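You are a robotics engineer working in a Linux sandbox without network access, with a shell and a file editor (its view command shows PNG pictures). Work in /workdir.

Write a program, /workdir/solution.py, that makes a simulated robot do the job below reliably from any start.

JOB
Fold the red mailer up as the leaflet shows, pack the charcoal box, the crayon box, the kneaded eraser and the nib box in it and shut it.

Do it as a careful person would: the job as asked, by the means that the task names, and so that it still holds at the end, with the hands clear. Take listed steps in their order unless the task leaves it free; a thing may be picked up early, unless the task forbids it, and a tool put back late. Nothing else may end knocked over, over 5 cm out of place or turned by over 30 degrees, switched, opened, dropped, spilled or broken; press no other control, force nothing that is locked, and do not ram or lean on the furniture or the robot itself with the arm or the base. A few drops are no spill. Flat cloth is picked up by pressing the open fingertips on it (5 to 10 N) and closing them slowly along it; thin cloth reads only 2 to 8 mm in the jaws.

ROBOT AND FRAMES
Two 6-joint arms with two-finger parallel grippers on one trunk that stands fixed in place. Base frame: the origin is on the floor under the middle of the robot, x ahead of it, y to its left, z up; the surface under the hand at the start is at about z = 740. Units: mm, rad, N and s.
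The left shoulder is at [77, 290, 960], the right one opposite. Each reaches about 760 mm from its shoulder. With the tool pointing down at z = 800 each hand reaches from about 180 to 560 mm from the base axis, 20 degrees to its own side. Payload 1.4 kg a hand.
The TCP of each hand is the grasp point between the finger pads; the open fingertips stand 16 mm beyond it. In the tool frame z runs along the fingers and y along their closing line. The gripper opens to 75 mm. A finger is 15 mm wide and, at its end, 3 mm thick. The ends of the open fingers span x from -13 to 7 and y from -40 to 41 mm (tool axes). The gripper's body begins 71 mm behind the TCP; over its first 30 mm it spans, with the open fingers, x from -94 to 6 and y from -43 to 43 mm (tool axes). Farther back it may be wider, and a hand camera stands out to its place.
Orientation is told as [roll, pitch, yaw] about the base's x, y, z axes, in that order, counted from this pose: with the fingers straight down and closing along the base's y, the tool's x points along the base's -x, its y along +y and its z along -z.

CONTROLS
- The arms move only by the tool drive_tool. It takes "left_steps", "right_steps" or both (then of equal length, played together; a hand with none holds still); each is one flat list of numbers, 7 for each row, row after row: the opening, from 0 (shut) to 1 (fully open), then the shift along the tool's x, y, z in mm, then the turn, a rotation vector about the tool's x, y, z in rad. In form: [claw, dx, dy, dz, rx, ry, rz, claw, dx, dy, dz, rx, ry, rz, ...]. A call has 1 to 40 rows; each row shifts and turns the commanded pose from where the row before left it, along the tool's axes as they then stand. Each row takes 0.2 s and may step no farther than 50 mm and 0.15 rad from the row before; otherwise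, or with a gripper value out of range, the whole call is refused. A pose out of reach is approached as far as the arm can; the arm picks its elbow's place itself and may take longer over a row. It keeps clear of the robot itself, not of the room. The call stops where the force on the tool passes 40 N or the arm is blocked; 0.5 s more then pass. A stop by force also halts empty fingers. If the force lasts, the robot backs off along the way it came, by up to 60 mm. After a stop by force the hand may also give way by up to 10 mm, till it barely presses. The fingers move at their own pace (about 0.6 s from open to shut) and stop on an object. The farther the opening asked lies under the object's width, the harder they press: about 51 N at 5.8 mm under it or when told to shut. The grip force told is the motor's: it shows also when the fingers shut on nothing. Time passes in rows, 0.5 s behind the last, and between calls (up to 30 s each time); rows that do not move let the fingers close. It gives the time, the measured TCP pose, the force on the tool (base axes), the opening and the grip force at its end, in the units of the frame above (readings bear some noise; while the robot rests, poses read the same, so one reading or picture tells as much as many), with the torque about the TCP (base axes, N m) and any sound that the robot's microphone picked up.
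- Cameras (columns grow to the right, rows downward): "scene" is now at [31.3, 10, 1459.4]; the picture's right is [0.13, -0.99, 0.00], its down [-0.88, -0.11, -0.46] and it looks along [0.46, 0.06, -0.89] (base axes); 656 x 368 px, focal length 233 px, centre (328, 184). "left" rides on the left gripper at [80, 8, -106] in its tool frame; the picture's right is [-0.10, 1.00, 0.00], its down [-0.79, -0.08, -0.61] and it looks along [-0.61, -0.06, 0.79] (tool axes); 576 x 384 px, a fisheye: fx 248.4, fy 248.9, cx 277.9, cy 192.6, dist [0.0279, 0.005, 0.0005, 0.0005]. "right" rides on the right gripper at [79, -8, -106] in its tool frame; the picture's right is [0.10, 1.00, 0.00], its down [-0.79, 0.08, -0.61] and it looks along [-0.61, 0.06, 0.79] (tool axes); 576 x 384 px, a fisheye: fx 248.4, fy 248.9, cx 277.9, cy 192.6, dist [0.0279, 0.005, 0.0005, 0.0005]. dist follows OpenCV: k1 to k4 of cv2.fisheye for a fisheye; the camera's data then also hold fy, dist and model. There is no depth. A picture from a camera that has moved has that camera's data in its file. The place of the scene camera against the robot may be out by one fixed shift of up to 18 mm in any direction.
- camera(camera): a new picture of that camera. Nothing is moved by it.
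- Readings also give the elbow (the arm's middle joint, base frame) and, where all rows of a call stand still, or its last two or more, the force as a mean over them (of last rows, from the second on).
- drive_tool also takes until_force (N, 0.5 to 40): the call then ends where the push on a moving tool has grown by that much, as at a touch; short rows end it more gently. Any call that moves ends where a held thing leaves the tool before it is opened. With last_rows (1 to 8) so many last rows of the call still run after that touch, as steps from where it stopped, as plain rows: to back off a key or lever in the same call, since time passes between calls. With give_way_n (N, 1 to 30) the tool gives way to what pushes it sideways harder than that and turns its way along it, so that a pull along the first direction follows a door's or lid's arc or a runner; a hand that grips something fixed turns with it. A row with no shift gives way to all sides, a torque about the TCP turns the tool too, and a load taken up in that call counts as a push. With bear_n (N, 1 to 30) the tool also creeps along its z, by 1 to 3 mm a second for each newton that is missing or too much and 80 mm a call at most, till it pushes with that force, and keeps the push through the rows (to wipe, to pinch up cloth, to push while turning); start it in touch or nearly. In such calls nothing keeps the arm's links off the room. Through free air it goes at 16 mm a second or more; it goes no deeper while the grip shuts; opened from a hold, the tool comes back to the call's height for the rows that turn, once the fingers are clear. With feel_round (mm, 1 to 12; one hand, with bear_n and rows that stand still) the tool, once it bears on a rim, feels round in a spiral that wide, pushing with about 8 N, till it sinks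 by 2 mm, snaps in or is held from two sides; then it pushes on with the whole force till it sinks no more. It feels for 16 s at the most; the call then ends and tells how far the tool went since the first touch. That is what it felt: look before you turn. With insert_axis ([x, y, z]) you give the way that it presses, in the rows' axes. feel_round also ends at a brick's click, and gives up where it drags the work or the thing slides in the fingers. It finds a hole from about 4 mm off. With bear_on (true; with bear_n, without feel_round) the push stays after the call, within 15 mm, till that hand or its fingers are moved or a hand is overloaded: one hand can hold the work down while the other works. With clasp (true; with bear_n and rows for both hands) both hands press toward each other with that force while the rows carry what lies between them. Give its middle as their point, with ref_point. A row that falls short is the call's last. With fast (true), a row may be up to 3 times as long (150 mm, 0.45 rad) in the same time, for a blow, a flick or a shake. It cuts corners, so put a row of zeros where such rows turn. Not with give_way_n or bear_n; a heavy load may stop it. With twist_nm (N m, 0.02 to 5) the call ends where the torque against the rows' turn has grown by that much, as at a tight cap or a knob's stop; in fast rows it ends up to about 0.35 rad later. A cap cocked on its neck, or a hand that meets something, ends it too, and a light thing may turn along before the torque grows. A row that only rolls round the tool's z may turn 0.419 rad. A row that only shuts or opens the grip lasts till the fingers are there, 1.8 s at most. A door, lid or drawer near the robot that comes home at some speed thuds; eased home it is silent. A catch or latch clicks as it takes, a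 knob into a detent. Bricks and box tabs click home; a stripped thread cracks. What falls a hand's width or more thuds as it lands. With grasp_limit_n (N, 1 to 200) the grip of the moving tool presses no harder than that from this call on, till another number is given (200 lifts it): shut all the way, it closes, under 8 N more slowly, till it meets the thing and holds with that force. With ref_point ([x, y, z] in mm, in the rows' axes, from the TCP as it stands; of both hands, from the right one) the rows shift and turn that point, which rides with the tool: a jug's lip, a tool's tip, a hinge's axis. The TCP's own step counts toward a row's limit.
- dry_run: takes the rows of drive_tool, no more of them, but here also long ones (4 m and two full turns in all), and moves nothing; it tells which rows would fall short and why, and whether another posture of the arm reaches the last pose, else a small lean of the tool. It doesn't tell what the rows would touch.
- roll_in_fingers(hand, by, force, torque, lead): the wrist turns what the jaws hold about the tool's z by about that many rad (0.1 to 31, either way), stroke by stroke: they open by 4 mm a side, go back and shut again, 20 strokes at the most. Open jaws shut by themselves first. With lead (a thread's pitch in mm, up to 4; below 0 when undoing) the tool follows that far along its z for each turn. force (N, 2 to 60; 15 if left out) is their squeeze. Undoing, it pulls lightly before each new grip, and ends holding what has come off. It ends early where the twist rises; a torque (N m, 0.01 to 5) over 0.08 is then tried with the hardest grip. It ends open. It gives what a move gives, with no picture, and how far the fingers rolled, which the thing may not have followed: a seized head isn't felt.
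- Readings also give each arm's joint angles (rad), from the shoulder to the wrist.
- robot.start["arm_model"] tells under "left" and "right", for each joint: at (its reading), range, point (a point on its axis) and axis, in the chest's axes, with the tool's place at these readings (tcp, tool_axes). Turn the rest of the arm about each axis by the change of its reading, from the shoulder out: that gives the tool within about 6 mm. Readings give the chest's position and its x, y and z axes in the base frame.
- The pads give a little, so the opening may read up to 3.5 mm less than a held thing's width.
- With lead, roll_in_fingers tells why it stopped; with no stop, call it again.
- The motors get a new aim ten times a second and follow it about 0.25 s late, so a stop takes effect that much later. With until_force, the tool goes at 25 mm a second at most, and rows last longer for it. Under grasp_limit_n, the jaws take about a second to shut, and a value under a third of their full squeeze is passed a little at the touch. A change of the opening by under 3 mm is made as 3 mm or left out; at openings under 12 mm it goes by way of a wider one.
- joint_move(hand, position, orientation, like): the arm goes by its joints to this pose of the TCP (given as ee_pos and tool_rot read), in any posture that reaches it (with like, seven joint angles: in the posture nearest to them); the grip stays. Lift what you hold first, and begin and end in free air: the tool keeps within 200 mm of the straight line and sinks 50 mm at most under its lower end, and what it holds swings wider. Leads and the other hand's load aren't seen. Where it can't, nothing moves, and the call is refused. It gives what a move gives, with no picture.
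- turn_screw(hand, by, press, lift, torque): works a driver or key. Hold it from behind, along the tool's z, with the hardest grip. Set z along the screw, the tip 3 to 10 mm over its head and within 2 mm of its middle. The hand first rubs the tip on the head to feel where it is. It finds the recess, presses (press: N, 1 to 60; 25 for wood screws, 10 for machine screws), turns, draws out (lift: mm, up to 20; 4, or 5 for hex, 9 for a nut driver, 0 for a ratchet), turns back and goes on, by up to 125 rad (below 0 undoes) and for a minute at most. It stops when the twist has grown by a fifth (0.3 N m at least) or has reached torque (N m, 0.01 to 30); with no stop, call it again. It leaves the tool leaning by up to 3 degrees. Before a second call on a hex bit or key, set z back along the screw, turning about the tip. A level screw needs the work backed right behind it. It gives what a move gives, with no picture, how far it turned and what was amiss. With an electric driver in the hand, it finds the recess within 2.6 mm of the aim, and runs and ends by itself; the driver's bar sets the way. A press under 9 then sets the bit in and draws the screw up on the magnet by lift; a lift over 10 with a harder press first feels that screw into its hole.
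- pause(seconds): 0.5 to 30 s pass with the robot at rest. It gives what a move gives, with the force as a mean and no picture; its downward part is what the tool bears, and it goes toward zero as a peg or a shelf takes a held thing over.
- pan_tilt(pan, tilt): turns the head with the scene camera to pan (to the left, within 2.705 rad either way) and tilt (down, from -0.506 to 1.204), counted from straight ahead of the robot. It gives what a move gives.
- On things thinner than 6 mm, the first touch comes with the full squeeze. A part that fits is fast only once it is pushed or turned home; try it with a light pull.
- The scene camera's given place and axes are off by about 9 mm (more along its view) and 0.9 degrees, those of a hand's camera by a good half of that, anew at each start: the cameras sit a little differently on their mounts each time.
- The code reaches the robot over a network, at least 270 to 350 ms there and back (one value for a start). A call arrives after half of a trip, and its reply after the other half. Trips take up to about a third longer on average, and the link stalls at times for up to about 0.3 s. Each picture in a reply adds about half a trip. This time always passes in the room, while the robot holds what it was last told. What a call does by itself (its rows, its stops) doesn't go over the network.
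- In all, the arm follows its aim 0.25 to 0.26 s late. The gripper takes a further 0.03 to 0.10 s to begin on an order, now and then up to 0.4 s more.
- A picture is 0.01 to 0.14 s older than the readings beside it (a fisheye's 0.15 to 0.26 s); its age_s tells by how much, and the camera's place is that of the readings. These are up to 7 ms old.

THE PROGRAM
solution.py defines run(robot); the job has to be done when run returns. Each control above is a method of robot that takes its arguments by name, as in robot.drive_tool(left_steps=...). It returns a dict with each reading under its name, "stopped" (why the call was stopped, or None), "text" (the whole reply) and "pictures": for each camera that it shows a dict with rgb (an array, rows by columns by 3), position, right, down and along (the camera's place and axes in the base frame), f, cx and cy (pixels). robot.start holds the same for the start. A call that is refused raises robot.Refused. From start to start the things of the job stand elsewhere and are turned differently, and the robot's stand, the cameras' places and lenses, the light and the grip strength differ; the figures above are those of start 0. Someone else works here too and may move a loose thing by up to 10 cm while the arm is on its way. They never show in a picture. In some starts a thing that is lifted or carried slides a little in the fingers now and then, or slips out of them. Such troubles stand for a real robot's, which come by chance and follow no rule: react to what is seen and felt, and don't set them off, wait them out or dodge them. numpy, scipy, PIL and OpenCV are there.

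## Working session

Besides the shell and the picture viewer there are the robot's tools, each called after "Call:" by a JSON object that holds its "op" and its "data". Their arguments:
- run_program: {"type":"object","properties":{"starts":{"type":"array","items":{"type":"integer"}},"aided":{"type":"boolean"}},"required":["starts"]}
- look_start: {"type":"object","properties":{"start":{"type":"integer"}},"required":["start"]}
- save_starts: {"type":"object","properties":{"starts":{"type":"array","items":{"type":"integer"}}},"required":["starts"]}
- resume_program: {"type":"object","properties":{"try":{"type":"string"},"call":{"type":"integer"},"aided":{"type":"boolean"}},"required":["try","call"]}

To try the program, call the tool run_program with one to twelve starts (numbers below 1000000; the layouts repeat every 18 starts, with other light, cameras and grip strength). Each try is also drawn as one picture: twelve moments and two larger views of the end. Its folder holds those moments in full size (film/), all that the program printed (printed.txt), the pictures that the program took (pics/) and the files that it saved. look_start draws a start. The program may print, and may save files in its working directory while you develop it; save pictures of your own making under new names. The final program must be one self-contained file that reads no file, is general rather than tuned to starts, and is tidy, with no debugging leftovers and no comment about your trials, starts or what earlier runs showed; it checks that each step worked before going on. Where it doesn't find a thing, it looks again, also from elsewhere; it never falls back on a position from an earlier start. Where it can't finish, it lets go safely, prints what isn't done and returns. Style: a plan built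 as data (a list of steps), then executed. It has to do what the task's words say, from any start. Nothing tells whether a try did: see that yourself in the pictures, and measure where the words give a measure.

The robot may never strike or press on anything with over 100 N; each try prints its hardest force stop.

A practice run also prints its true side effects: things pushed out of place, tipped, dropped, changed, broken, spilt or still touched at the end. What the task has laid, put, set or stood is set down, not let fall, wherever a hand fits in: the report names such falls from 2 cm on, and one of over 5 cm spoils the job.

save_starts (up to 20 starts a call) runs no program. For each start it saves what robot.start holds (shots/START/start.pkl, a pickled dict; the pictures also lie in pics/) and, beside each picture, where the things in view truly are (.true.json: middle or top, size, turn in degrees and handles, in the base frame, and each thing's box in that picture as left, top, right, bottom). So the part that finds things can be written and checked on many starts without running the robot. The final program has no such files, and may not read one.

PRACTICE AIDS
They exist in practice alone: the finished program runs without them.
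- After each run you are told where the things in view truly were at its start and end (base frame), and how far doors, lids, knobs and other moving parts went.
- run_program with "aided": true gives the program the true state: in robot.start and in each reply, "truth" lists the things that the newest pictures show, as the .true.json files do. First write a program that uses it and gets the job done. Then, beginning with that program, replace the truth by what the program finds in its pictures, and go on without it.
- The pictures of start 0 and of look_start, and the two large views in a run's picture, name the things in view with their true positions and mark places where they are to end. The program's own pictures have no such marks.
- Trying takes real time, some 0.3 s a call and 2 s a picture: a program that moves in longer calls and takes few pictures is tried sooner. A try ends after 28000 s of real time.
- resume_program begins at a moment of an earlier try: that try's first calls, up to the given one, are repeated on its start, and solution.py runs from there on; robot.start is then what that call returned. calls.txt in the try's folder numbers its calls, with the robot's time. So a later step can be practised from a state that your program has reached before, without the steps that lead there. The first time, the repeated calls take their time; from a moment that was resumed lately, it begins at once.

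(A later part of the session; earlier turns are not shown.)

```bash
cd /workdir && cat src/sides.py src/items.py
```

```text
HOLD_DEPTH, CARRY_ANGLE = 24.0, 72.0
WORKER, TAG = {-1: 'left', 1: 'right'}, {-1: ' L', 1: ' R'}


def leaning(s, outward, frontward):
    """Tool axes with the camera toward the box's front, the wrist leaned toward side s and toward the front."""
    return tool(swung(EZ, s * EX, outward), -EY, frontward)


def carry(job, grip, path):
    """Pinches the front wall and slides the box along a path by it."""
    pinch(job, grip, HOLD_DEPTH)
    if not pinched(job, grip.hand):
        raise Trouble('the front wall was missed')
    way = grip.way(max(CARRY_ANGLE, job.angles['front']), HOLD_DEPTH).but(EZ)
    job.move({grip.hand: [way.carried(box) for box in [job.box] + path]}, 14)
    job.box = path[-1]


def turn_round(job):
    path = slide(job.box, job.facing(), 1.0)

    def reach(grip):
        return np.cumprod([grip.ease(box, [job.angles['front'], CARRY_ANGLE]) > 0.2 for box in [job.box] + path]).sum() - 1
    grip = easiest((reach(g) - g.lean / 100, g) for g in grips('front'))
    carry(job, grip, path[:reach(grip)])
    let_go(job, grip, job.angles['front'], HOLD_DEPTH)


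def holding(s):
    return Grip(WORKER[-s], 'front', (-s * 60, -51.6), 52.1, s, 36)


def can_hold(job, s):
    return min(holding(s).ease(box, [job.angles['front'], CARRY_ANGLE], HOLD_DEPTH)
               for box in [job.box] + slide(job.box, job.facing(), 1.0)) > 0.08 and job.lies_at(job.facing(), 110, 30)


def hold_front(job, s):
    """For work on side s, the other hand takes the front wall, sets the box straight and bears down on it."""
    grip = holding(s)
    if job.holder == grip.hand:
        return
    release_front(job)
    if not can_hold(job, s):
        turn_round(job)
        job.look()
    carry(job, grip, slide(job.box, job.facing(), 1.0))
    rest = job.angles['front']
    job.go(grip.hand, grip.way(max(CARRY_ANGLE, rest), HOLD_DEPTH, press=6),
           grip.way(np.clip(rest, 83, 90), HOLD_DEPTH, press=12, torque=100 * (rest < 80)), speed=6)
    job.holder, job.front_rest, job.angles['front'] = grip.hand, min(rest, 90), 88
    job.look('front')


def release_front(job):
    if job.holder:
        s = SIDE[job.holder]
        grip, job.holder, job.angles['front'] = holding(s), None, job.front_rest
        job.go(grip.hand, grip.way(job.front_rest, HOLD_DEPTH, press=4), speed=6)
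        let_go(job, grip, job.front_rest, HOLD_DEPTH)
        job.go(grip.hand, job.goal(grip.hand).but([-s * 90, -20, 20]), speed=40)
        job.look('front')


def set_straight(job):
    if not job.lies_at(job.facing(), 15, 7):
        hold_front(job, 1)
    release_front(job)


def fold_ear(job, s, wall):
    hand, name, back = WORKER[s], wall + ' ear' + TAG[s], wall == 'back'

    def way(angle, share=1.0, radius=31.0):
        t = back * np.interp(angle, (20, 100), (0, 1))
        T = frames({**job.angles, name: angle, 'back': (1 - t) * job.angles['back'] + t * 90})[name]
        return Way(tool(swung(EZ, -EY, 4 * back + 20 * t), -s * EX, -30),
                   apply(T, (s * (94.8 + radius), 75 if back else -75, -4)), 0,
                   share * (55 / radius * T[:3, 2] - 1.5 * t * EZ), CORNER)
    hold_front(job, s)
    start = way(job.angles[name] - 22, 0)
    job.travel({hand: [start.but([s * 25, 0, 45]), start]}, 70)
    most = 154 if back else 143
    job.go(hand, *[way(angle) for angle in np.linspace(job.angles[name] + 15, most, 8)], *[way(most)] * 16, speed=8)
    job.angles[name] = most
    job.note('ear', hand)
    job.angles[name] = 82
    job.go(hand, way(115, 0.5), way(90, 0.1), way(60, 0), way(60, 0).but([s * 25, 0, 45]), speed=10)


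def side_way(s, outer, roll, radius, opening, outward, share=1.0):
    """The finger on the inner half of a side wall that is raised and rolled by these angles."""
    tag = TAG[s]
    T = frames({'outer' + tag: outer, 'top' + tag: roll / 2, 'inner' + tag: roll / 2})['inner' + tag]
    at = apply(T, (s * (158.2 + radius), np.interp(roll, (60, 120), (-20, -10)), -CARD / 2))
    R = leaning(s, outward, np.interp(outer, (25, 70), (0, 38)))
    point = fingertip(R, -s * EX, opening, 2.5) if radius < 50 else fingertip(R, -s * EX, opening, 4.5) - 18 * EZ
    return Way(R, at, opening, share * 110 / radius * (T[:3, 2] + s * T[:3, 0] * (roll > 110)), point)


def get_under(job, s):
    """Tips the box to get a finger under a side wall that lies flat."""
    hand, holder = WORKER[s], WORKER[-s]
    under = side_way(s, 6, 7, 50, 0, 45, 0)
    job.travel({hand: [under.but([s * 32, 0, 50]), under.but([s * 32, 0, 8])]}, 70)
    held, crease = job.goal(holder), pose(None, -s * 98.2 * EX)
    tipped = held.free().carried(crease @ pose(turn(-s * 0.125 * EY)) @ inv(crease))
    job.move({hand: [under.but(s * 32 * EX)] * 3 + [under], holder: [held.free(), tipped]}, 5, job.box)
    job.move({hand: [side_way(s, 14, 14, 50, 0, 45, 0.3)], holder: [held.free(), held]}, 5, job.box)
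    job.go(hand, side_way(s, 30, 20, 50, 0, 45, 0.5), speed=9)


def raise_side(job, s):
    """Folds a side wall up and its inner half over, from flat or from where it has sprung back to."""
    hand, outer, top = WORKER[s], job.angles['outer' + TAG[s]], job.angles['top' + TAG[s]]

    def outside(x, outward, opening, push=0.0):
        R = leaning(s, outward, 38 - outward / 3)
        return Way(R, (s * x, -12, 35), opening, -s * push * EX, fingertip(R, s * EX, opening))
    if outer > 25 and top > 40:
        job.travel({hand: [outside(190, 45, 62).but(30 * EZ), outside(190, 45, 62)]}, 70)
        job.go(hand, outside(110, 45, 62), *[outside(99, *k, 4) for k in ((45, 62), (20, 46), (0, 41))], speed=6)
    else:
        if outer > 25:
            start = side_way(s, outer - 15, 0, 34, 0, 45, 0)
            job.travel({hand: [start.but([s * 45, 0, 30]), start.but(s * 45 * EX), start]}, 70)
        else:
            get_under(job, s)
        job.go(hand, *[side_way(s, *k) for k in ((47, 22, 34, 0, 35, 0.4), (66, 22, 35, 0, 15, 0.4), (88, 24, 36, 10, 0, 0.5))],
               speed=9)
        job.go(hand, *[side_way(s, 90, roll, 37, opening, 0) for roll, opening in ((60, 45), (95, 54), (125, 50))], speed=5)
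    job.angles['outer' + TAG[s]] = 90
    job.note('up', hand, hand, 'scene')


def roll_in(job, s):
    """Rolls the inner wall over the ears and squeezes it, low down, till its tab drops into the slot."""
    hand, tag = WORKER[s], TAG[s]
    job.go(hand, side_way(s, 90, 150, 37, min(38, job.goal(hand).opening - 9), 0), side_way(s, 90, 168, 37, 26, 0), speed=5)
    job.angles.update({'top' + tag: 78, 'inner' + tag: 102, 'front': 90, 'back': 87})
    job.note('168', hand)

    def astride(z, opening, press=0.0):
        return Way(leaning(s, 0, 38), (s * 94.7, -13, z), opening, -press * EZ, CORNER)
    job.go(hand, *[astride(14, 16, -2).but(-3 * s * EX)] * 2, *[astride(14, 0, -2)] * 3, speed=3)
    for opening in (8.5, 9.2, 7.8):
        job.go(hand, *[astride(15, 15)] * 2, *[astride(31, 15)] * 2, *[astride(29, opening)] * 4,
               astride(27, opening, 12), *[astride(21, opening, 17)] * 3, astride(19, opening), speed=4)
        job.note('stroke', hand)
        if 'click' in job.heard:
            break
    job.go(hand, *[astride(19, 32)] * 3, astride(72, 32).but(-5 * EY), astride(80, 32).but([s * 60, -20, 0]),
           speed=14)
    job.note('off', hand)


def press_home(job, s):
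    hand = WORKER[s]

    def way(z, press=0.0):
        return Way(leaning(s, 0, 34), (s * 92, -16, z), 0, -press * EZ, CORNER)
    job.go(hand, *[way(72)] * 3, way(62), way(53), *[way(54, 23)] * 2, speed=4)
    job.note('pressed', hand)
    job.go(hand, way(56), way(68), way(75).but([s * 60, -20, 0]))
    job.angles.update({'top' + TAG[s]: 90, 'inner' + TAG[s]: 90})


def square_back(job, s):
    """Nudges the back wall upright from behind, so that its ears lie low enough for the side wall to roll over."""
    def way(x, y):
        return Way(tool(EZ, s * EX, 50), (s * x, y, 95), 0, point=CORNER)
    behind = apply(frames(job.angles)['lid'], (0, 145, 0))[1] + 32
    job.travel({WORKER[s]: [way(170, -20), way(170, behind), way(113, behind)]}, 95)
    job.go(WORKER[s], way(113, 40), way(113, 40), speed=6)
    job.note('square', WORKER[s], 'scene', WORKER[s])
    job.angles['back'] = 88
    job.go(WORKER[s], way(115, 88), way(170, 90), way(170, -20))


def fold_side(job, s):
    hold_front(job, s)
    job.go(WORKER[-s], holding(s).way(90, HOLD_DEPTH, press=12, torque=100))
    if job.angles['back'] < 87 and not job.clicked:
        square_back(job, s)
        job.look('back')
    raise_side(job, s)
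    job.heard = ''
    roll_in(job, s)
    if 'click' in job.heard:
        press_home(job, s)
    job.look('outer' + TAG[s], 'top' + TAG[s])
    if 'click' in job.heard and job.angles['outer' + TAG[s]] > 78:
        job.clicked.add(s)
        job.angles.update({name + TAG[s]: 90.0 for name in ('outer', 'top', 'inner', 'front ear', 'back ear')})
        job.front_rest = 88
SLOTS = {'kneaded eraser': -60.0, 'nib box': 63.0, 'charcoal box': -17.0, 'crayon box': 25.0}
ITEM_SQUEEZE, PACK_LEAN = 8.0, 39.0
PADS = np.array([2.0, 0.0, 11.0])


def footprint(name, margin=0.0):
    x, y = np.array(ITEMS[name]) / 2 + margin
    return block((-x, 0, x), (-y, 0, y), [0])


def gap_to(name, place, points):
    """How far the nearest of some points is from an item."""
    half = np.r_[ITEMS[name], ITEM_HEIGHT] / 2
    return np.linalg.norm(np.maximum(np.abs(apply(inv(place), points) - half * EZ) - half, 0), axis=-1).min()


def grasps(job, name, place, leans, stretch=False):
    """Ways to hold an item, in its own axes, as (merit, hand, way); with stretch, also awkward ones."""
    length, width = ITEMS[name]
    sides = [(s * EX, width, length) for s in (-1, 1)] + [(s * EY, length, width) for s in (-1, 1) if stretch]
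    for hand, (camera, span, depth), lean, near in product(HANDS, sides, leans, (0, 1) if stretch else (0,)):
        way = Way(tool(EZ, camera, lean), 9.5 * EZ + near * (depth / 2 - 7) * camera, min(75.0, span + 22), point=PADS)
        tips = apply(place @ way.pose, TIP + block((-8, 8), (-way.opening / 2 - 3, way.opening / 2 + 3), [0]))
        if span < 72 and all(gap_to(other, at, tips) > 3 for other, at in job.items.items() if other != name):
            room = min(ease(hand, place @ way.but(z * EZ).pose) for z in (0, 35))
            yield min(room, 0.1 if span > 60 or near or lean > 48 else 0.4 if span > width else 0.5), hand, way


def packable(job, name, place):
    return max((room for room, _, _ in grasps(job, name, place, [PACK_LEAN])), default=-1.0)


def in_the_way(job, name, place, margin):
    """Whether an item there lies where the blank will sweep or the hands will work."""
    corners = apply(place, footprint(name, margin))
    middles = np.array([apply(box, MIDDLE) for box in slide(job.box, job.sideways())])
    return (np.linalg.norm(corners[:, None] - middles, axis=2).min() < 228
            or ((corners[:, 0] < middles[-1, 0] + 45) & (np.abs(corners[:, 1] + 35) < 305)).any())


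def parking_spot(job, name, hand, way):
    options, start = [], job.items[name][:3, 3]
    for x, y in product(np.arange(job.near + 60, job.far - 60, 20), np.arange(-400, job.leftmost + 1, 20)):
        for yaw in np.radians([0, -30 * np.sign(y)]) if y * SIDE[hand] > 200 else ():
            spot = on_table(x, y, yaw + np.pi * (way.R[0, 0] > 0.5))
            if in_the_way(job, name, spot, 10) or any(gap_to(other, at, apply(spot, footprint(name))) < 35
                                                      for other, at in job.items.items() if other != name):
                continue
            room = min(ease(hand, spot @ way.pose), packable(job, name, spot), 0.35)
            options.append((room - np.linalg.norm(spot[:3, 3] - start) / 3000, spot))
    return easiest(options)


def seek(job, name, views, reach=np.inf):
    """Notes where views show an item best, within reach of its last place; tells whether they do."""
    last = job.items[name][:2, 3] if name in job.items else np.zeros(2)
    low, high = np.maximum(last - reach, (190, -460)), np.minimum(last + reach, (job.far - 5, 460))
    merit, place = max((spot_item(view, name, low, high) for view in views), key=lambda match: match[0],
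                       default=(0.0, BENCH))
    job.tell_seek(name, views, merit, place)
    if merit > 0.6:
        job.items[name] = place
    return merit > 0.6


def find(job, name):
    """Finds an item near its last place, else anywhere, else from other points of view."""
    if seek(job, name, job.views, 130 if name in job.items else np.inf):
        return
    if not any(seek(job, name, views) for views in job.outlooks()):
        raise Trouble('the %s is not to be seen' % name)


def find_items(job):
    for name in ITEMS:
        find(job, name)
    job.leftmost = max(345.0, *[place[1, 3] for place in job.items.values()])


def pick(job, name, hand, way):
    """Takes an item off the table, after a look at it from just above."""
    was = job.items[name]
    job.travel({hand: [way.but(45 * EZ, opening=75)] * 2}, job.clear_height(), was)
    if not seek(job, name, [job.view(hand)], 130):
        seek(job, name, [job.view('scene')], 130)
    moved = inv(was) @ job.items[name]
    if np.linalg.norm(moved[:3, 3]) > 20 or abs(moved[0, 0]) < 0.95:
        raise Trouble('the %s is not where it was' % name)
    place = job.items[name] = job.items[name] @ pose(turn(np.pi * EZ * (moved[0, 0] < 0)))
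    job.go(hand, way.but(22 * EZ), way, way, speed=10, frame=place)
    job.go(hand, *[way.but(opening=0)] * 6, frame=place, grasp_limit_n=ITEM_SQUEEZE)
    job.go(hand, way.but(22 * EZ, opening=0), speed=15, frame=place)


def holds(job, hand):
    return job.arms[hand].width > 18


def set_down(job, hand, way, place, spare, away):
    job.go(hand, way.but(6 * EZ, opening=0), way.but(-EZ, opening=0), way.but(-EZ, opening=0), speed=6, frame=place)
    opened = way.but(opening=job.arms[hand].width + spare)
    job.go(hand, opened, opened, opened.but(0.25 * away), opened.but(away), speed=15, frame=place, grasp_limit_n=200)


def misplaced(job):
    return [name for name, at in job.items.items() if in_the_way(job, name, at, 0) or packable(job, name, at) < 0.2]


def park(job):
    """Moves one item to where it is out of the way and handy to pack."""
    for name in misplaced(job):
        find(job, name)
    name, hand, way = easiest([(merit * (1 - abs(way.R[2, 0] + 0.5) / 10), (name, hand, way)) for name in misplaced(job)
                               for merit, hand, way in grasps(job, name, job.items[name], (0, 20, 35, 45, 51), True)], 0.0)
    spot = parking_spot(job, name, hand, way)
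    pick(job, name, hand, way)
    if holds(job, hand):
        job.travel({hand: [way.but(22 * EZ, opening=0)]}, 0, spot)
    if holds(job, hand):
        job.items[name] = spot
        set_down(job, hand, way, spot, 22, 50 * EZ)
    job.look()
    find(job, name)


def pack(job, name):
    """Carries an item over the front wall, in under the lid's flap, and sets it down in its place in the row."""
    set_straight(job)
    find(job, name)
    hand, way = easiest((merit, (hand, way)) for merit, hand, way in grasps(job, name, job.items[name], [PACK_LEAN]))
    x, held = SLOTS[name], way.but(opening=0)

    def place(y, z, pitch=0.0, x=x):
        R = turn(-0.004 * SLOTS[name] * EY) @ turn(np.radians(pitch) * EX) @ turn(-np.sign(way.R[0, 0]) * np.pi / 2 * EZ)
        return pose(R, (x, y, CARD + z + 0.06 * abs(SLOTS[name])))
    pick(job, name, hand, way)
    if holds(job, hand):
        job.travel({hand: [held.carried(place(-30, 25, x=-165 * SIDE[hand]))]})
    if holds(job, hand):
        job.go(hand, held.carried(place(-30, 66, 8, -150 * SIDE[hand])), held.carried(place(-25, 66, 8)))
        if holds(job, hand):
            job.go(hand, *[held.carried(place(*at)) for at in ((-2, 64, 8), (0, 35, 8), (3, 15, 4))], speed=12)
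        if holds(job, hand):
            set_down(job, hand, way, job.box @ place(4, 0), 5, 20 * EZ)
            job.packed.add(name)
            job.items[name] = job.box @ place(4, 0)
        free = way.but(opening=job.goal(hand).opening)
        job.go(hand, *[free.carried(place(*at)) for at in ((-12, 35, 6), (-30, 66, 8), (-30, 66, 8, -150 * SIDE[hand]))])
    job.look()
```

```bash
cd /workdir && cat src/kin.py src/cam.py src/model.py src/shape.py src/arm.py src/spot.py
```

```text
import copy
import re
from collections import Counter, namedtuple
from contextlib import suppress
from functools import cache, partial
from itertools import product

import numpy as np
import cv2
from scipy.ndimage import gaussian_filter1d
from scipy.spatial.transform import Rotation as Rot

HANDS = ('left', 'right')
SIDE = {'left': 1.0, 'right': -1.0}
DOWN = np.diag([-1.0, 1.0, -1.0])
EX, EY, EZ = np.eye(3)
UPPER, FORE, FORE_BEND, WRIST, PALM, CRANK = 264.0, 252.2, 0.2402, 74.0, 166.3, 44.0
Q_LOW = np.array([-2.58, -1.53, 0.04, -1.53, 0.04, -2.05])
Q_HIGH = np.array([3.01, 2.05, 3.05, 1.53, 3.10, 2.05])


def unit(v):
    v = np.asarray(v, float)
    return v / np.linalg.norm(v)


def turn(v):
    return cv2.Rodrigues(np.asarray(v, float))[0]


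def rotvec(R):
    return Rot.from_matrix(R).as_rotvec()


def pose(R=None, p=(0, 0, 0)):
    T = np.eye(4)
    if R is not None:
        T[:3, :3] = R
    T[:3, 3] = p
    return T


def inv(T):
    return pose(T[:3, :3].T, -T[:3, :3].T @ T[:3, 3])


def apply(T, points):
    return np.asarray(points, float) @ T[:3, :3].T + T[:3, 3]


def read_pose(reply, hand):
    return pose(Rot.from_euler('xyz', reply[hand + '_tool_rot']).as_matrix() @ DOWN, reply[hand + '_ee_pos'])


def chain(hand, q):
    """Tool pose, joint axes and points on them for six joint angles."""
    s = SIDE[hand]
    out = np.array([np.cos(q[0]), -s * np.sin(q[0]), 0.0])
    n = np.array([-out[1], out[0], 0.0])

    def way(a):
        return np.sin(a) * out + np.cos(a) * EZ
    foot = np.array([60.0, 300.0 * s, 960.0])
    shoulder = foot + 20.0 * out
    elbow = shoulder + UPPER * way(q[1])
    wrist = elbow + FORE * way(q[1] + q[2] - FORE_BEND)
    pitch = q[1] + q[2] + q[3]
    d, a = way(pitch), way(pitch - np.pi / 2)
    knuckle = wrist + WRIST * d
    R = turn(s * a * (q[4] - np.pi / 2)) @ np.column_stack([-a, n, d]) @ turn(-s * q[5] * EZ)
    T = pose(R, knuckle + PALM * R[:, 2] + CRANK * R[:, 0])
    axes = np.array([-s * EZ, n, n, n, s * a, -s * R[:, 2]])
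    return T, axes, np.array([foot, shoulder, elbow, wrist, knuckle, knuckle])


def forward(hand, q):
    return chain(hand, q)[0]


def jacobian(hand, q):
    T, axes, points = chain(hand, q)
    return np.vstack([np.cross(axes, T[:3, 3] - points).T, axes.T])


def joints(hand, T):
    """Joint angles for a tool pose and how far (rad) they are from the nearest limit."""
    s = SIDE[hand]
    R = T[:3, :3]
    k = T[:3, 3] - PALM * R[:, 2] - CRANK * R[:, 0] - np.array([60.0, 300.0 * s, 960.0])
    out = unit([k[0], k[1], 0.0])
    n = np.array([-out[1], out[0], 0.0])
    pitch = np.arctan2(R[:, 2] @ out, R[2, 2]) % (2 * np.pi)
    d = np.sin(pitch) * out + np.cos(pitch) * EZ
    a = -np.cos(pitch) * out + np.sin(pitch) * EZ
    swing = np.arcsin(np.clip(R[:, 2] @ n, -1, 1))
    rest = (turn(a * swing) @ np.column_stack([-a, n, d])).T @ R
    w = k - WRIST * d - 20.0 * out
    r = np.linalg.norm(w)
    c = (r * r - UPPER ** 2 - FORE ** 2) / (2 * UPPER * FORE)
    bend = np.arccos(np.clip(c, -1, 1))
    q1 = np.arctan2(w @ out, w[2]) - np.arctan2(FORE * np.sin(bend), UPPER + FORE * np.cos(bend))
    q2 = bend + FORE_BEND
    q = np.array([-s * np.arctan2(out[1], out[0]), q1, q2, pitch - q1 - q2,
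                  np.pi / 2 + s * swing, -s * np.arctan2(rest[1, 0], rest[0, 0])])
    return q, min((q - Q_LOW).min(), (Q_HIGH - q).min(), (UPPER + FORE - 8.0 - r) / 200.0)
def camera_pose(picture):
    u, _, vt = np.linalg.svd(np.column_stack([picture['right'], picture['down'], picture['along']]))
    return pose(u @ vt, picture['position'])


def project(picture, p):
    """Pixels of points that are given in the camera's own axes."""
    r = np.maximum(np.hypot(p[..., 0], p[..., 1]), 1e-9)
    if 'dist' in picture:
        t = np.arctan2(r, p[..., 2])
        k, t2 = picture['dist'], t * t
        scale = t * (1 + t2 * (k[0] + t2 * (k[1] + t2 * (k[2] + t2 * k[3])))) / r
    else:
        scale = 1.0 / np.maximum(p[..., 2], 1e-3)
    return np.stack([picture['cx'] - 0.5 + picture['f'] * scale * p[..., 0],
                     picture['cy'] - 0.5 + picture.get('fy', picture['f']) * scale * p[..., 1]], -1)


def rays(picture, pixels):
    """Unit directions, in the camera's own axes, of pixels."""
    pixels = np.asarray(pixels, float)
    x = (pixels[..., 0] + 0.5 - picture['cx']) / picture['f']
    y = (pixels[..., 1] + 0.5 - picture['cy']) / picture.get('fy', picture['f'])
    d = np.maximum(np.hypot(x, y), 1e-9)
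    if 'dist' in picture:
        t, k = d.copy(), picture['dist']
        for _ in range(8):
            t2 = t * t
            t = d / (1 + t2 * (k[0] + t2 * (k[1] + t2 * (k[2] + t2 * k[3]))))
    else:
        t = np.arctan(d)
    return np.stack([x / d * np.sin(t), y / d * np.sin(t), np.cos(t)], -1)
TABLE, CARD = 740.0, 3.0


def mirrored(half):
    return half + [(-x, y) for x, y in half[::-1]]


def blank():
    """The mailer's panels, flat: name -> parent, point on the crease, crease axis, outline."""
    panels = {
        'floor': (None, (0, 51.6), -EX, mirrored([(98.2, -51.6), (98.2, 51.6)])),
        'front': ('floor', (0, -51.6), -EX,
                  mirrored([(4, -93.6), (9, -97.5), (10.5, -103.7), (94.8, -103.7), (94.8, -51.6)])),
        'back': ('floor', (0, 51.6), EX, mirrored([(94.8, 51.6), (94.8, 104.5)])),
        'lid': ('back', (0, 104.5), EX, mirrored([(86.9, 104.5), (86.9, 203.8)])),
        'tuck': ('lid', (0, 203.8), EX,
                 mirrored([(82.3, 203.8), (81.6, 232.0), (77.5, 241.0), (69.5, 247.3), (60.0, 249.4)])),
    }
    ear = [(94.8, 54.7), (138.0, 54.7), (141.5, 58.0), (141.5, 85.9), (115.4, 100.8), (94.8, 101.5)]
    for tag, s in (('L', -1), ('R', 1)):
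        for name, parent, crease, outline in (
                ('front ear', 'front', 94.8, [(x, -y) for x, y in ear[::-1]]),
                ('back ear', 'back', 94.8, ear),
                ('outer', 'floor', 98.2, [(98.2, -52.6), (151.2, -52.6), (151.2, 52.6), (98.2, 52.6)]),
                ('top', 'outer ' + tag, 151.2, [(151.2, -48.8), (158.2, -48.6), (158.2, 48.6), (151.2, 48.8)]),
                ('inner', 'top ' + tag, 158.2, [(158.2, -48.6), (207.9, -45.5), (207.9, 45.5), (158.2, 48.6)]),
                ('wing', 'lid', 86.9, [(86.9, 107.5), (99.3, 109.6), (113.4, 121.4), (130.0, 147.4),
                                       (130.0, 181.0), (86.9, 196.4)])):
            panels[name + ' ' + tag] = (parent, (s * crease, 0), -s * EY, [(s * x, y) for x, y in outline[::s]])
    return {name: (parent, np.array([*at, 0.0]), axis, np.array([(x, y, 0.0) for x, y in outline]))
            for name, (parent, at, axis, outline) in panels.items()}


PANELS = blank()


def frames(angles):
    """Each panel's flat coordinates -> the box's axes (origin on the table), for crease angles in degrees."""
    out = {}
    for name, (parent, at, axis, _) in PANELS.items():
        R = turn(axis * np.radians(angles.get(name, 0.0)))
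        out[name] = (out[parent] if parent else pose(None, CARD / 2 * EZ)) @ pose(R, at - R @ at)
    return out


def on_table(x, y, yaw):
    return pose(turn(yaw * EZ), (x, y, TABLE))


def place_of(T):
    return np.array([T[0, 3], T[1, 3], np.arctan2(T[1, 0], T[0, 0])])


def along_outline(outline, step, margin):
    """Points along a panel's outline, and the outline's direction at each."""
    points, ways = [], []
    for a, b in zip(outline, np.roll(outline, -1, 0)):
        length = np.linalg.norm(b - a)
        if length > 2 * margin:
            t = np.linspace(margin, length - margin, int(length / step) + 2)
            points.append(a + t[:, None] * (b - a) / length)
            ways.append(np.tile((b - a) / length, (len(t), 1)))
    return np.vstack(points), np.vstack(ways)


def rims():
    """Points round every panel of the flat blank: place, direction, the panel's number, and whether card ends there."""
    points, ways = zip(*[along_outline(outline, 5.0, 3.0) for *_, outline in PANELS.values()])
    owners = np.repeat(np.arange(len(PANELS)), list(map(len, points)))
    points, ways = np.vstack(points), np.vstack(ways)
    cut = np.array([all(cv2.pointPolygonTest(outline[:, :2].astype(np.float32), (float(x), float(y)), True) < -3.5
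                        for *_, outline in PANELS.values()) for x, y, _ in points + 5.0 * np.cross(ways, EZ)])
    crease = np.any([(np.abs(np.cross(points - at, axis)[:, 2]) < 0.3) & np.isin(owners, [k, NAMES.index(parent)])
                     for k, (parent, at, axis, _) in enumerate(PANELS.values()) if parent], 0)
    return points, ways, owners, cut, crease


def panel_map():
    """The number of the panel, counted from 1, at each millimetre of the flat blank."""
    numbers = np.zeros((2 * MAP_REACH + 1, 2 * MAP_REACH + 1), np.uint8)
    for k, (*_, outline) in enumerate(PANELS.values()):
        cv2.fillPoly(numbers, [(outline[:, 1::-1] + MAP_REACH).round().astype(np.int32)], k + 1)
    return numbers


def hangs_on(name):
    return [name] + hangs_on(PANELS[name][0]) if name else []


NAMES, MAP_REACH = list(PANELS), 260
RIM, RIM_WAYS, RIM_PANEL, RIM_OPEN, RIM_CREASE = rims()
PANEL_MAP = panel_map()
MOVED_BY = np.array([[crease in hangs_on(name) for crease in NAMES[1:]] for name in NAMES])
FLAT_EDGES = RIM[RIM_OPEN] + CARD * EZ, RIM_WAYS[RIM_OPEN]
def block(xs, ys, zs):
    return np.array([(x, y, z) for x in xs for y in ys for z in zs], float)


def rod(a, b, radius):
    u = unit(np.cross(b - a, [0.3, 0.5, 0.1]))
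    v = np.cross(unit(b - a), u)
    return np.array([end + radius * (np.cos(t) * u + np.sin(t) * v)
                     for end in (a, b) for t in np.arange(8) * np.pi / 4])


def hand_parts(hand, width):
    """The hand as the corners of convex parts, in tool axes."""
    cuts = [(16, -6, 7, 2.5), (0, -17, 7.5, 4), (-24, -38, 9, 10), (-36, -55, 9.5, 15), (-47, -94, 10, 20),
            (-64, -94, 10, 24)]
    parts = [np.vstack([block((x0, x1), (s * width / 2, s * (width / 2 + thick)), [z]) for z, x0, x1, thick in pair])
             for s in (-1, 1) for pair in zip(cuts, cuts[1:])]
    y = 8 * SIDE[hand]
    return parts + [block((-94, 10), (-43, 43), (-82, -55)), block((-94, -70), (-18, 18), (-112, -82)),
                    rod(np.array([-44, 0, -82]), np.array([-44, 0, -195]), 31),
                    block((-20, 72), (y - 8, y + 8), (-126, -114)), block((68, 100), (y - 15, y + 15), (-136, -104))]


def arm_parts(hand, T, width):
    """The hand, wrist and arm as convex parts in the base frame."""
    _, axes, at = chain(hand, joints(hand, T)[0])
    out = SIDE[hand] * axes[4]
    return [apply(T, part) for part in hand_parts(hand, width)] + [
        rod(at[4] + 25 * out, at[4] + 90 * out, 32), rod(at[3] - 36 * axes[3], at[3] + 36 * axes[3], 36),
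        rod(at[3], at[4] + 60 * out, 30), rod(at[2], at[3], 68), rod(at[1], at[2], 60)]
TIP = np.array([0.0, 0.0, 16.0])
LAG = np.array([4.8, 6.0, 9.0, 6.8, 7.3, 6.2]) * 1e-3
LAG_BY_LOAD = np.array([0.0, 0.85, 0.0, 2.0, 4.0, 0.0]) * 1e-3


class Trouble(Exception):
    """A step could not be done."""


class Way:
    """A waypoint: the tool's turn, where a point of it is, the jaws' opening and the force put on things there."""

    def __init__(self, R, at, opening, force=(0, 0, 0), point=TIP, torque=(0, 0, 0)):
        self.R, self.opening = R, float(opening)
        self.at, self.force, self.point, self.torque = [np.array(v, float) for v in (at, force, point, torque)]
        self.pose = pose(R, self.at - R @ self.point)

    def but(self, shift=0.0, **changes):
        kept = dict(R=self.R, at=self.at + shift, opening=self.opening, force=self.force, point=self.point,
                    torque=self.torque)
        return Way(**{**kept, **changes})

    def free(self, shift=0.0, **changes):
        return self.but(shift, **{'force': (0, 0, 0), 'torque': (0, 0, 0), **changes})

    def carried(self, T):
        R = T[:3, :3]
        return Way(R @ self.R, apply(T, self.at), self.opening, R @ self.force, self.point, R @ self.torque)

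    def about(self, point):
        lever = self.R @ (self.point - point)
        return self.but(-lever, point=point, torque=self.torque + np.cross(lever, self.force))

    def toward(self, other, t):
        start = self.about(other.point)
        at, force, torque = [(1 - t) * getattr(start, k) + t * getattr(other, k) for k in ('at', 'force', 'torque')]
        return Way(self.R @ turn(t * rotvec(self.R.T @ other.R)), at, other.opening, force, other.point, torque)

    def rows_to(self, other, speed):
        start = self.about(other.point)
        return 1 + int(max(np.linalg.norm(other.at - start.at) / speed,
                           np.linalg.norm(rotvec(self.R.T @ other.R)) / min(0.11, 0.04 + speed / 200),
                           np.linalg.norm((other.force - self.force) * [1, 1, 0.4]) / 1.3,
                           abs(other.opening - self.opening) / 20))


class Arm:
    """Turns true tool poses into rows for the motors, allowing for the arm's flaws and its joints' friction."""

    def __init__(self, hand, reply):
        self.hand = hand
        self.flaws = FLAW_MEAN.copy()
        self.heading = np.zeros(6)
        self.read(reply)
        self.rest(self.reading, 75.0)
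        self.mount = inv(self.reading) @ camera_pose(reply['pictures'][hand])

    def read(self, reply):
        self.reading = read_pose(reply, self.hand)
        self.q = joints(self.hand, self.reading)[0]
        self.width = reply[self.hand + '_grip_width']

    def rest(self, command, opening):
        """Starts afresh from where the hand has come to rest."""
        self.command, self.aim = command, self.q
        self.goal = self.here(opening)

    def trail(self):
        return joints(self.hand, self.command)[0] - self.q

    def load(self):
        return gravity(self.hand, self.q) - STIFFNESS * self.trail()

    def now(self):
        return true_pose(self.hand, self.flaws, self.q, self.load())

    def here(self, opening, point=TIP):
        T = self.now()
        return Way(T[:3, :3], apply(T, point), opening, point=point)

    def felt(self, point=TIP):
        """The force that a point of the tool puts on what it touches, from how far the joints trail."""
        J = jacobian(self.hand, self.q)
        J = (J[:3] + np.cross(J[3:].T, self.reading[:3, :3] @ point).T) / 1e3
        friction = LAG + LAG_BY_LOAD * np.abs(self.load())
        return np.linalg.lstsq((J / (STIFFNESS * friction)).T, self.trail() / friction - 0.8 * self.heading,
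                               rcond=None)[0]

    def solve(self, way):
        """Motor angles that truly give this waypoint, their room to the limits, and the lead the command needs."""
        wrench = np.r_[way.force, way.about(np.zeros(3)).torque] / 1e3
        q, room = joints(self.hand, way.pose)
        for _ in range(3):
            push, weight = jacobian(self.hand, q).T @ wrench, gravity(self.hand, q)
            lead = push / STIFFNESS + self.heading * (LAG + LAG_BY_LOAD * np.abs(weight - push))
            truly = true_pose(self.hand, self.flaws, q, weight - STIFFNESS * lead)
            q, room = joints(self.hand, way.pose @ inv(truly) @ forward(self.hand, q))
        return q, room, lead

    def row(self, way):
        self.heading = np.clip(self.heading + (self.solve(way)[0] - self.aim) / 0.003, -1, 1)
        self.aim, _, lead = self.solve(way)
        command = forward(self.hand, self.aim + lead)
        step = inv(self.command) @ command
        shift, spin = step[:3, 3], rotvec(step[:3, :3])
        share = 1 / max(1.0, np.linalg.norm(shift) / 49.0, np.linalg.norm(spin) / 0.148)
        self.command, self.goal = self.command @ pose(turn(share * spin), share * shift), way
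        return [min(1.0, max(0.0, way.opening / 75.0)), *(share * shift), *(share * spin)]


class Rig:
    """Both arms, driven together along waypoints."""

    def __init__(self, robot):
        self.robot = robot
        self.arms = {hand: Arm(hand, robot.start) for hand in HANDS}
        self.heard, self.views = '', []

    def read(self, reply):
        """Takes in the reply to a move, which outdates the last views."""
        self.heard, self.views = self.heard + reply['text'], []
        for arm in self.arms.values():
            arm.read(reply)
        return reply

    def move(self, paths, speed=25.0, frame=np.eye(4), **options):
        """Takes each hand through its waypoints, the n-th ones together; speed is in mm a row."""
        last, rows = {hand: self.arms[hand].goal for hand in paths}, []
        for k in range(max(map(len, paths.values()))):
            ahead = {hand: path[min(k, len(path) - 1)].carried(frame) for hand, path in paths.items()}
            n = max(last[hand].rows_to(ahead[hand], speed) for hand in paths)
            rows += [{hand: last[hand].toward(ahead[hand], (i + 1) / n) for hand in paths} for i in range(n)]
            last = ahead
        for hand in paths:
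            if min(self.arms[hand].solve(row[hand])[1] for row in rows) < -0.01:
                raise Trouble('the %s hand cannot reach far enough' % hand)
        while rows:
            rows = rows[self.play(rows[:40], options):]

    def play(self, rows, options):
        """Sends rows to the robot and tells how many of them it ran."""
        steps, commands = {hand + '_steps': [] for hand in rows[0]}, []
        for row in rows:
            for hand, way in row.items():
                steps[hand + '_steps'] += map(float, self.arms[hand].row(way))
            commands.append({hand: arm.command for hand, arm in self.arms.items()})
        reply = self.read(self.robot.drive_tool(**steps, **options))
        why, short = reply['stopped'] or '', re.search(r'out of reach.*?row (\d+)', reply['text'])
        if not (why or short):
            return len(rows)
        pressing = {hand: [arm.goal] for hand, arm in self.arms.items() if hand not in rows[0] and arm.goal.force.any()}
        for hand, arm in self.arms.items():
            arm.rest(arm.reading if why else commands[int(short.group(1)) - 1][hand], arm.goal.opening)
        row = re.search(r'row (\d+)', why)
        if 'left the tool' not in why:
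            raise Trouble('a move was cut short: ' + (why or 'out of reach'))
        if pressing:
            self.move(pressing)
        return max(1, int(row.group(1))) if row else len(rows)

    def settle(self, hand):
        """Sends a hand that is in free air outright to the pose that its rows should have added up to."""
        command = self.arms[hand].command
        with suppress(self.robot.Refused):
            self.read(self.robot.joint_move(hand=hand, position=command[:3, 3].tolist(),
                                            orientation=Rot.from_matrix(command[:3, :3] @ DOWN).as_euler('xyz').tolist()))
ITEMS = {'kneaded eraser': (42.0, 32.0), 'nib box': (52.0, 26.0), 'charcoal box': (82.0, 32.0),
         'crayon box': (70.0, 30.0)}
ITEM_HEIGHT = 16.0
CONTRAST = {'kneaded eraser': 0.5, 'nib box': 0.35, 'charcoal box': 0.9, 'crayon box': 0.4}
PRINT = {'label': (0.46, -0.26, 0.10), 'brand': (0.24, 0.20, 0.38), 'above': (0.5, 0.14, 0.5), 'below': (0.5, -0.5, -0.3)}


def tint(name, rgb):
    """How much each pixel has of an item's colour, from 0 to 1."""
    r, g, b = np.moveaxis(rgb / (rgb.sum(-1, keepdims=True) + 30), -1, 0)
    share = {'kneaded eraser': np.minimum(b - r, 1.5 * (b - g)) / 0.08 - 0.6,
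             'nib box': np.minimum(g - r, g - b) / 0.05 - 0.5,
             'crayon box': np.minimum(r - g, g - b) / 0.04 - 0.8,
             'charcoal box': 2.4 - np.ptp([r, g, b], axis=0) / 0.04}[name]
    return np.clip(share, 0, 1)


def match_item(view, name, xs, ys, yaws, base=0.0):
    """The best match, on a grid of places, of an item's top with its white label: its merit and its pose."""
    step = xs[1] - xs[0]
    n = int(ITEMS[name][0] * 0.65 / step) + 1
    grid = table_grid(*[v[0] + step * np.arange(-n, len(v) + n) for v in (xs, ys)], base + ITEM_HEIGHT)
    rgb = view.at(view.rgb, grid)
    layers, options = np.dstack([np.log(rgb.min(2) + 25), tint(name, rgb), view.at(view.clear, grid)]), []
    for yaw in yaws:
        means = []
        for half, low, high in PRINT.values():
            corners = (block((-half, half), (low, high), [0])[[0, 1, 3, 2]] * (*ITEMS[name], 0)) @ turn(yaw * EZ).T
            patch = cv2.fillConvexPoly(np.zeros((8 * n + 4, 8 * n + 4), np.float32),
                                       (corners[:, 1::-1] * 4 / step + 4 * n + 1.5).round().astype(np.int32), 1)
            patch = cv2.resize(patch, None, fx=0.25, fy=0.25, interpolation=cv2.INTER_AREA)
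            means.append(cv2.filter2D(layers, -1, patch / patch.sum())[n:-n, n:-n])
        (label, brand, above, below), colour, clear = np.moveaxis(means, -1, 0)
        contrast = label - np.maximum(above, below) + 0.5 * (brand - above)
        merit = contrast / CONTRAST[name] * colour[2:].min(0) * (clear.min(0) > 0.97)
        i, j = np.unravel_index(merit.argmax(), merit.shape)
        options.append((merit[i, j], xs[i], ys[j], yaw))
    return max(options)[0], on_table(*max(options)[1:]) @ pose(None, base * EZ)


def spot_item(view, name, low, high, base=0.0):
    """An item's merit and pose within an area of the table."""
    _, rough = match_item(view, name, *[np.arange(a, b, 3.0) for a, b in zip(low, high)], np.radians(range(0, 360, 10)), base)
    x, y, yaw = place_of(rough)
    near, turns = np.arange(-9.0, 9.1), np.radians(np.arange(-12, 13, 2))
    return match_item(view, name, x + near, y + near, yaw + np.r_[turns, turns + np.pi], base)
```

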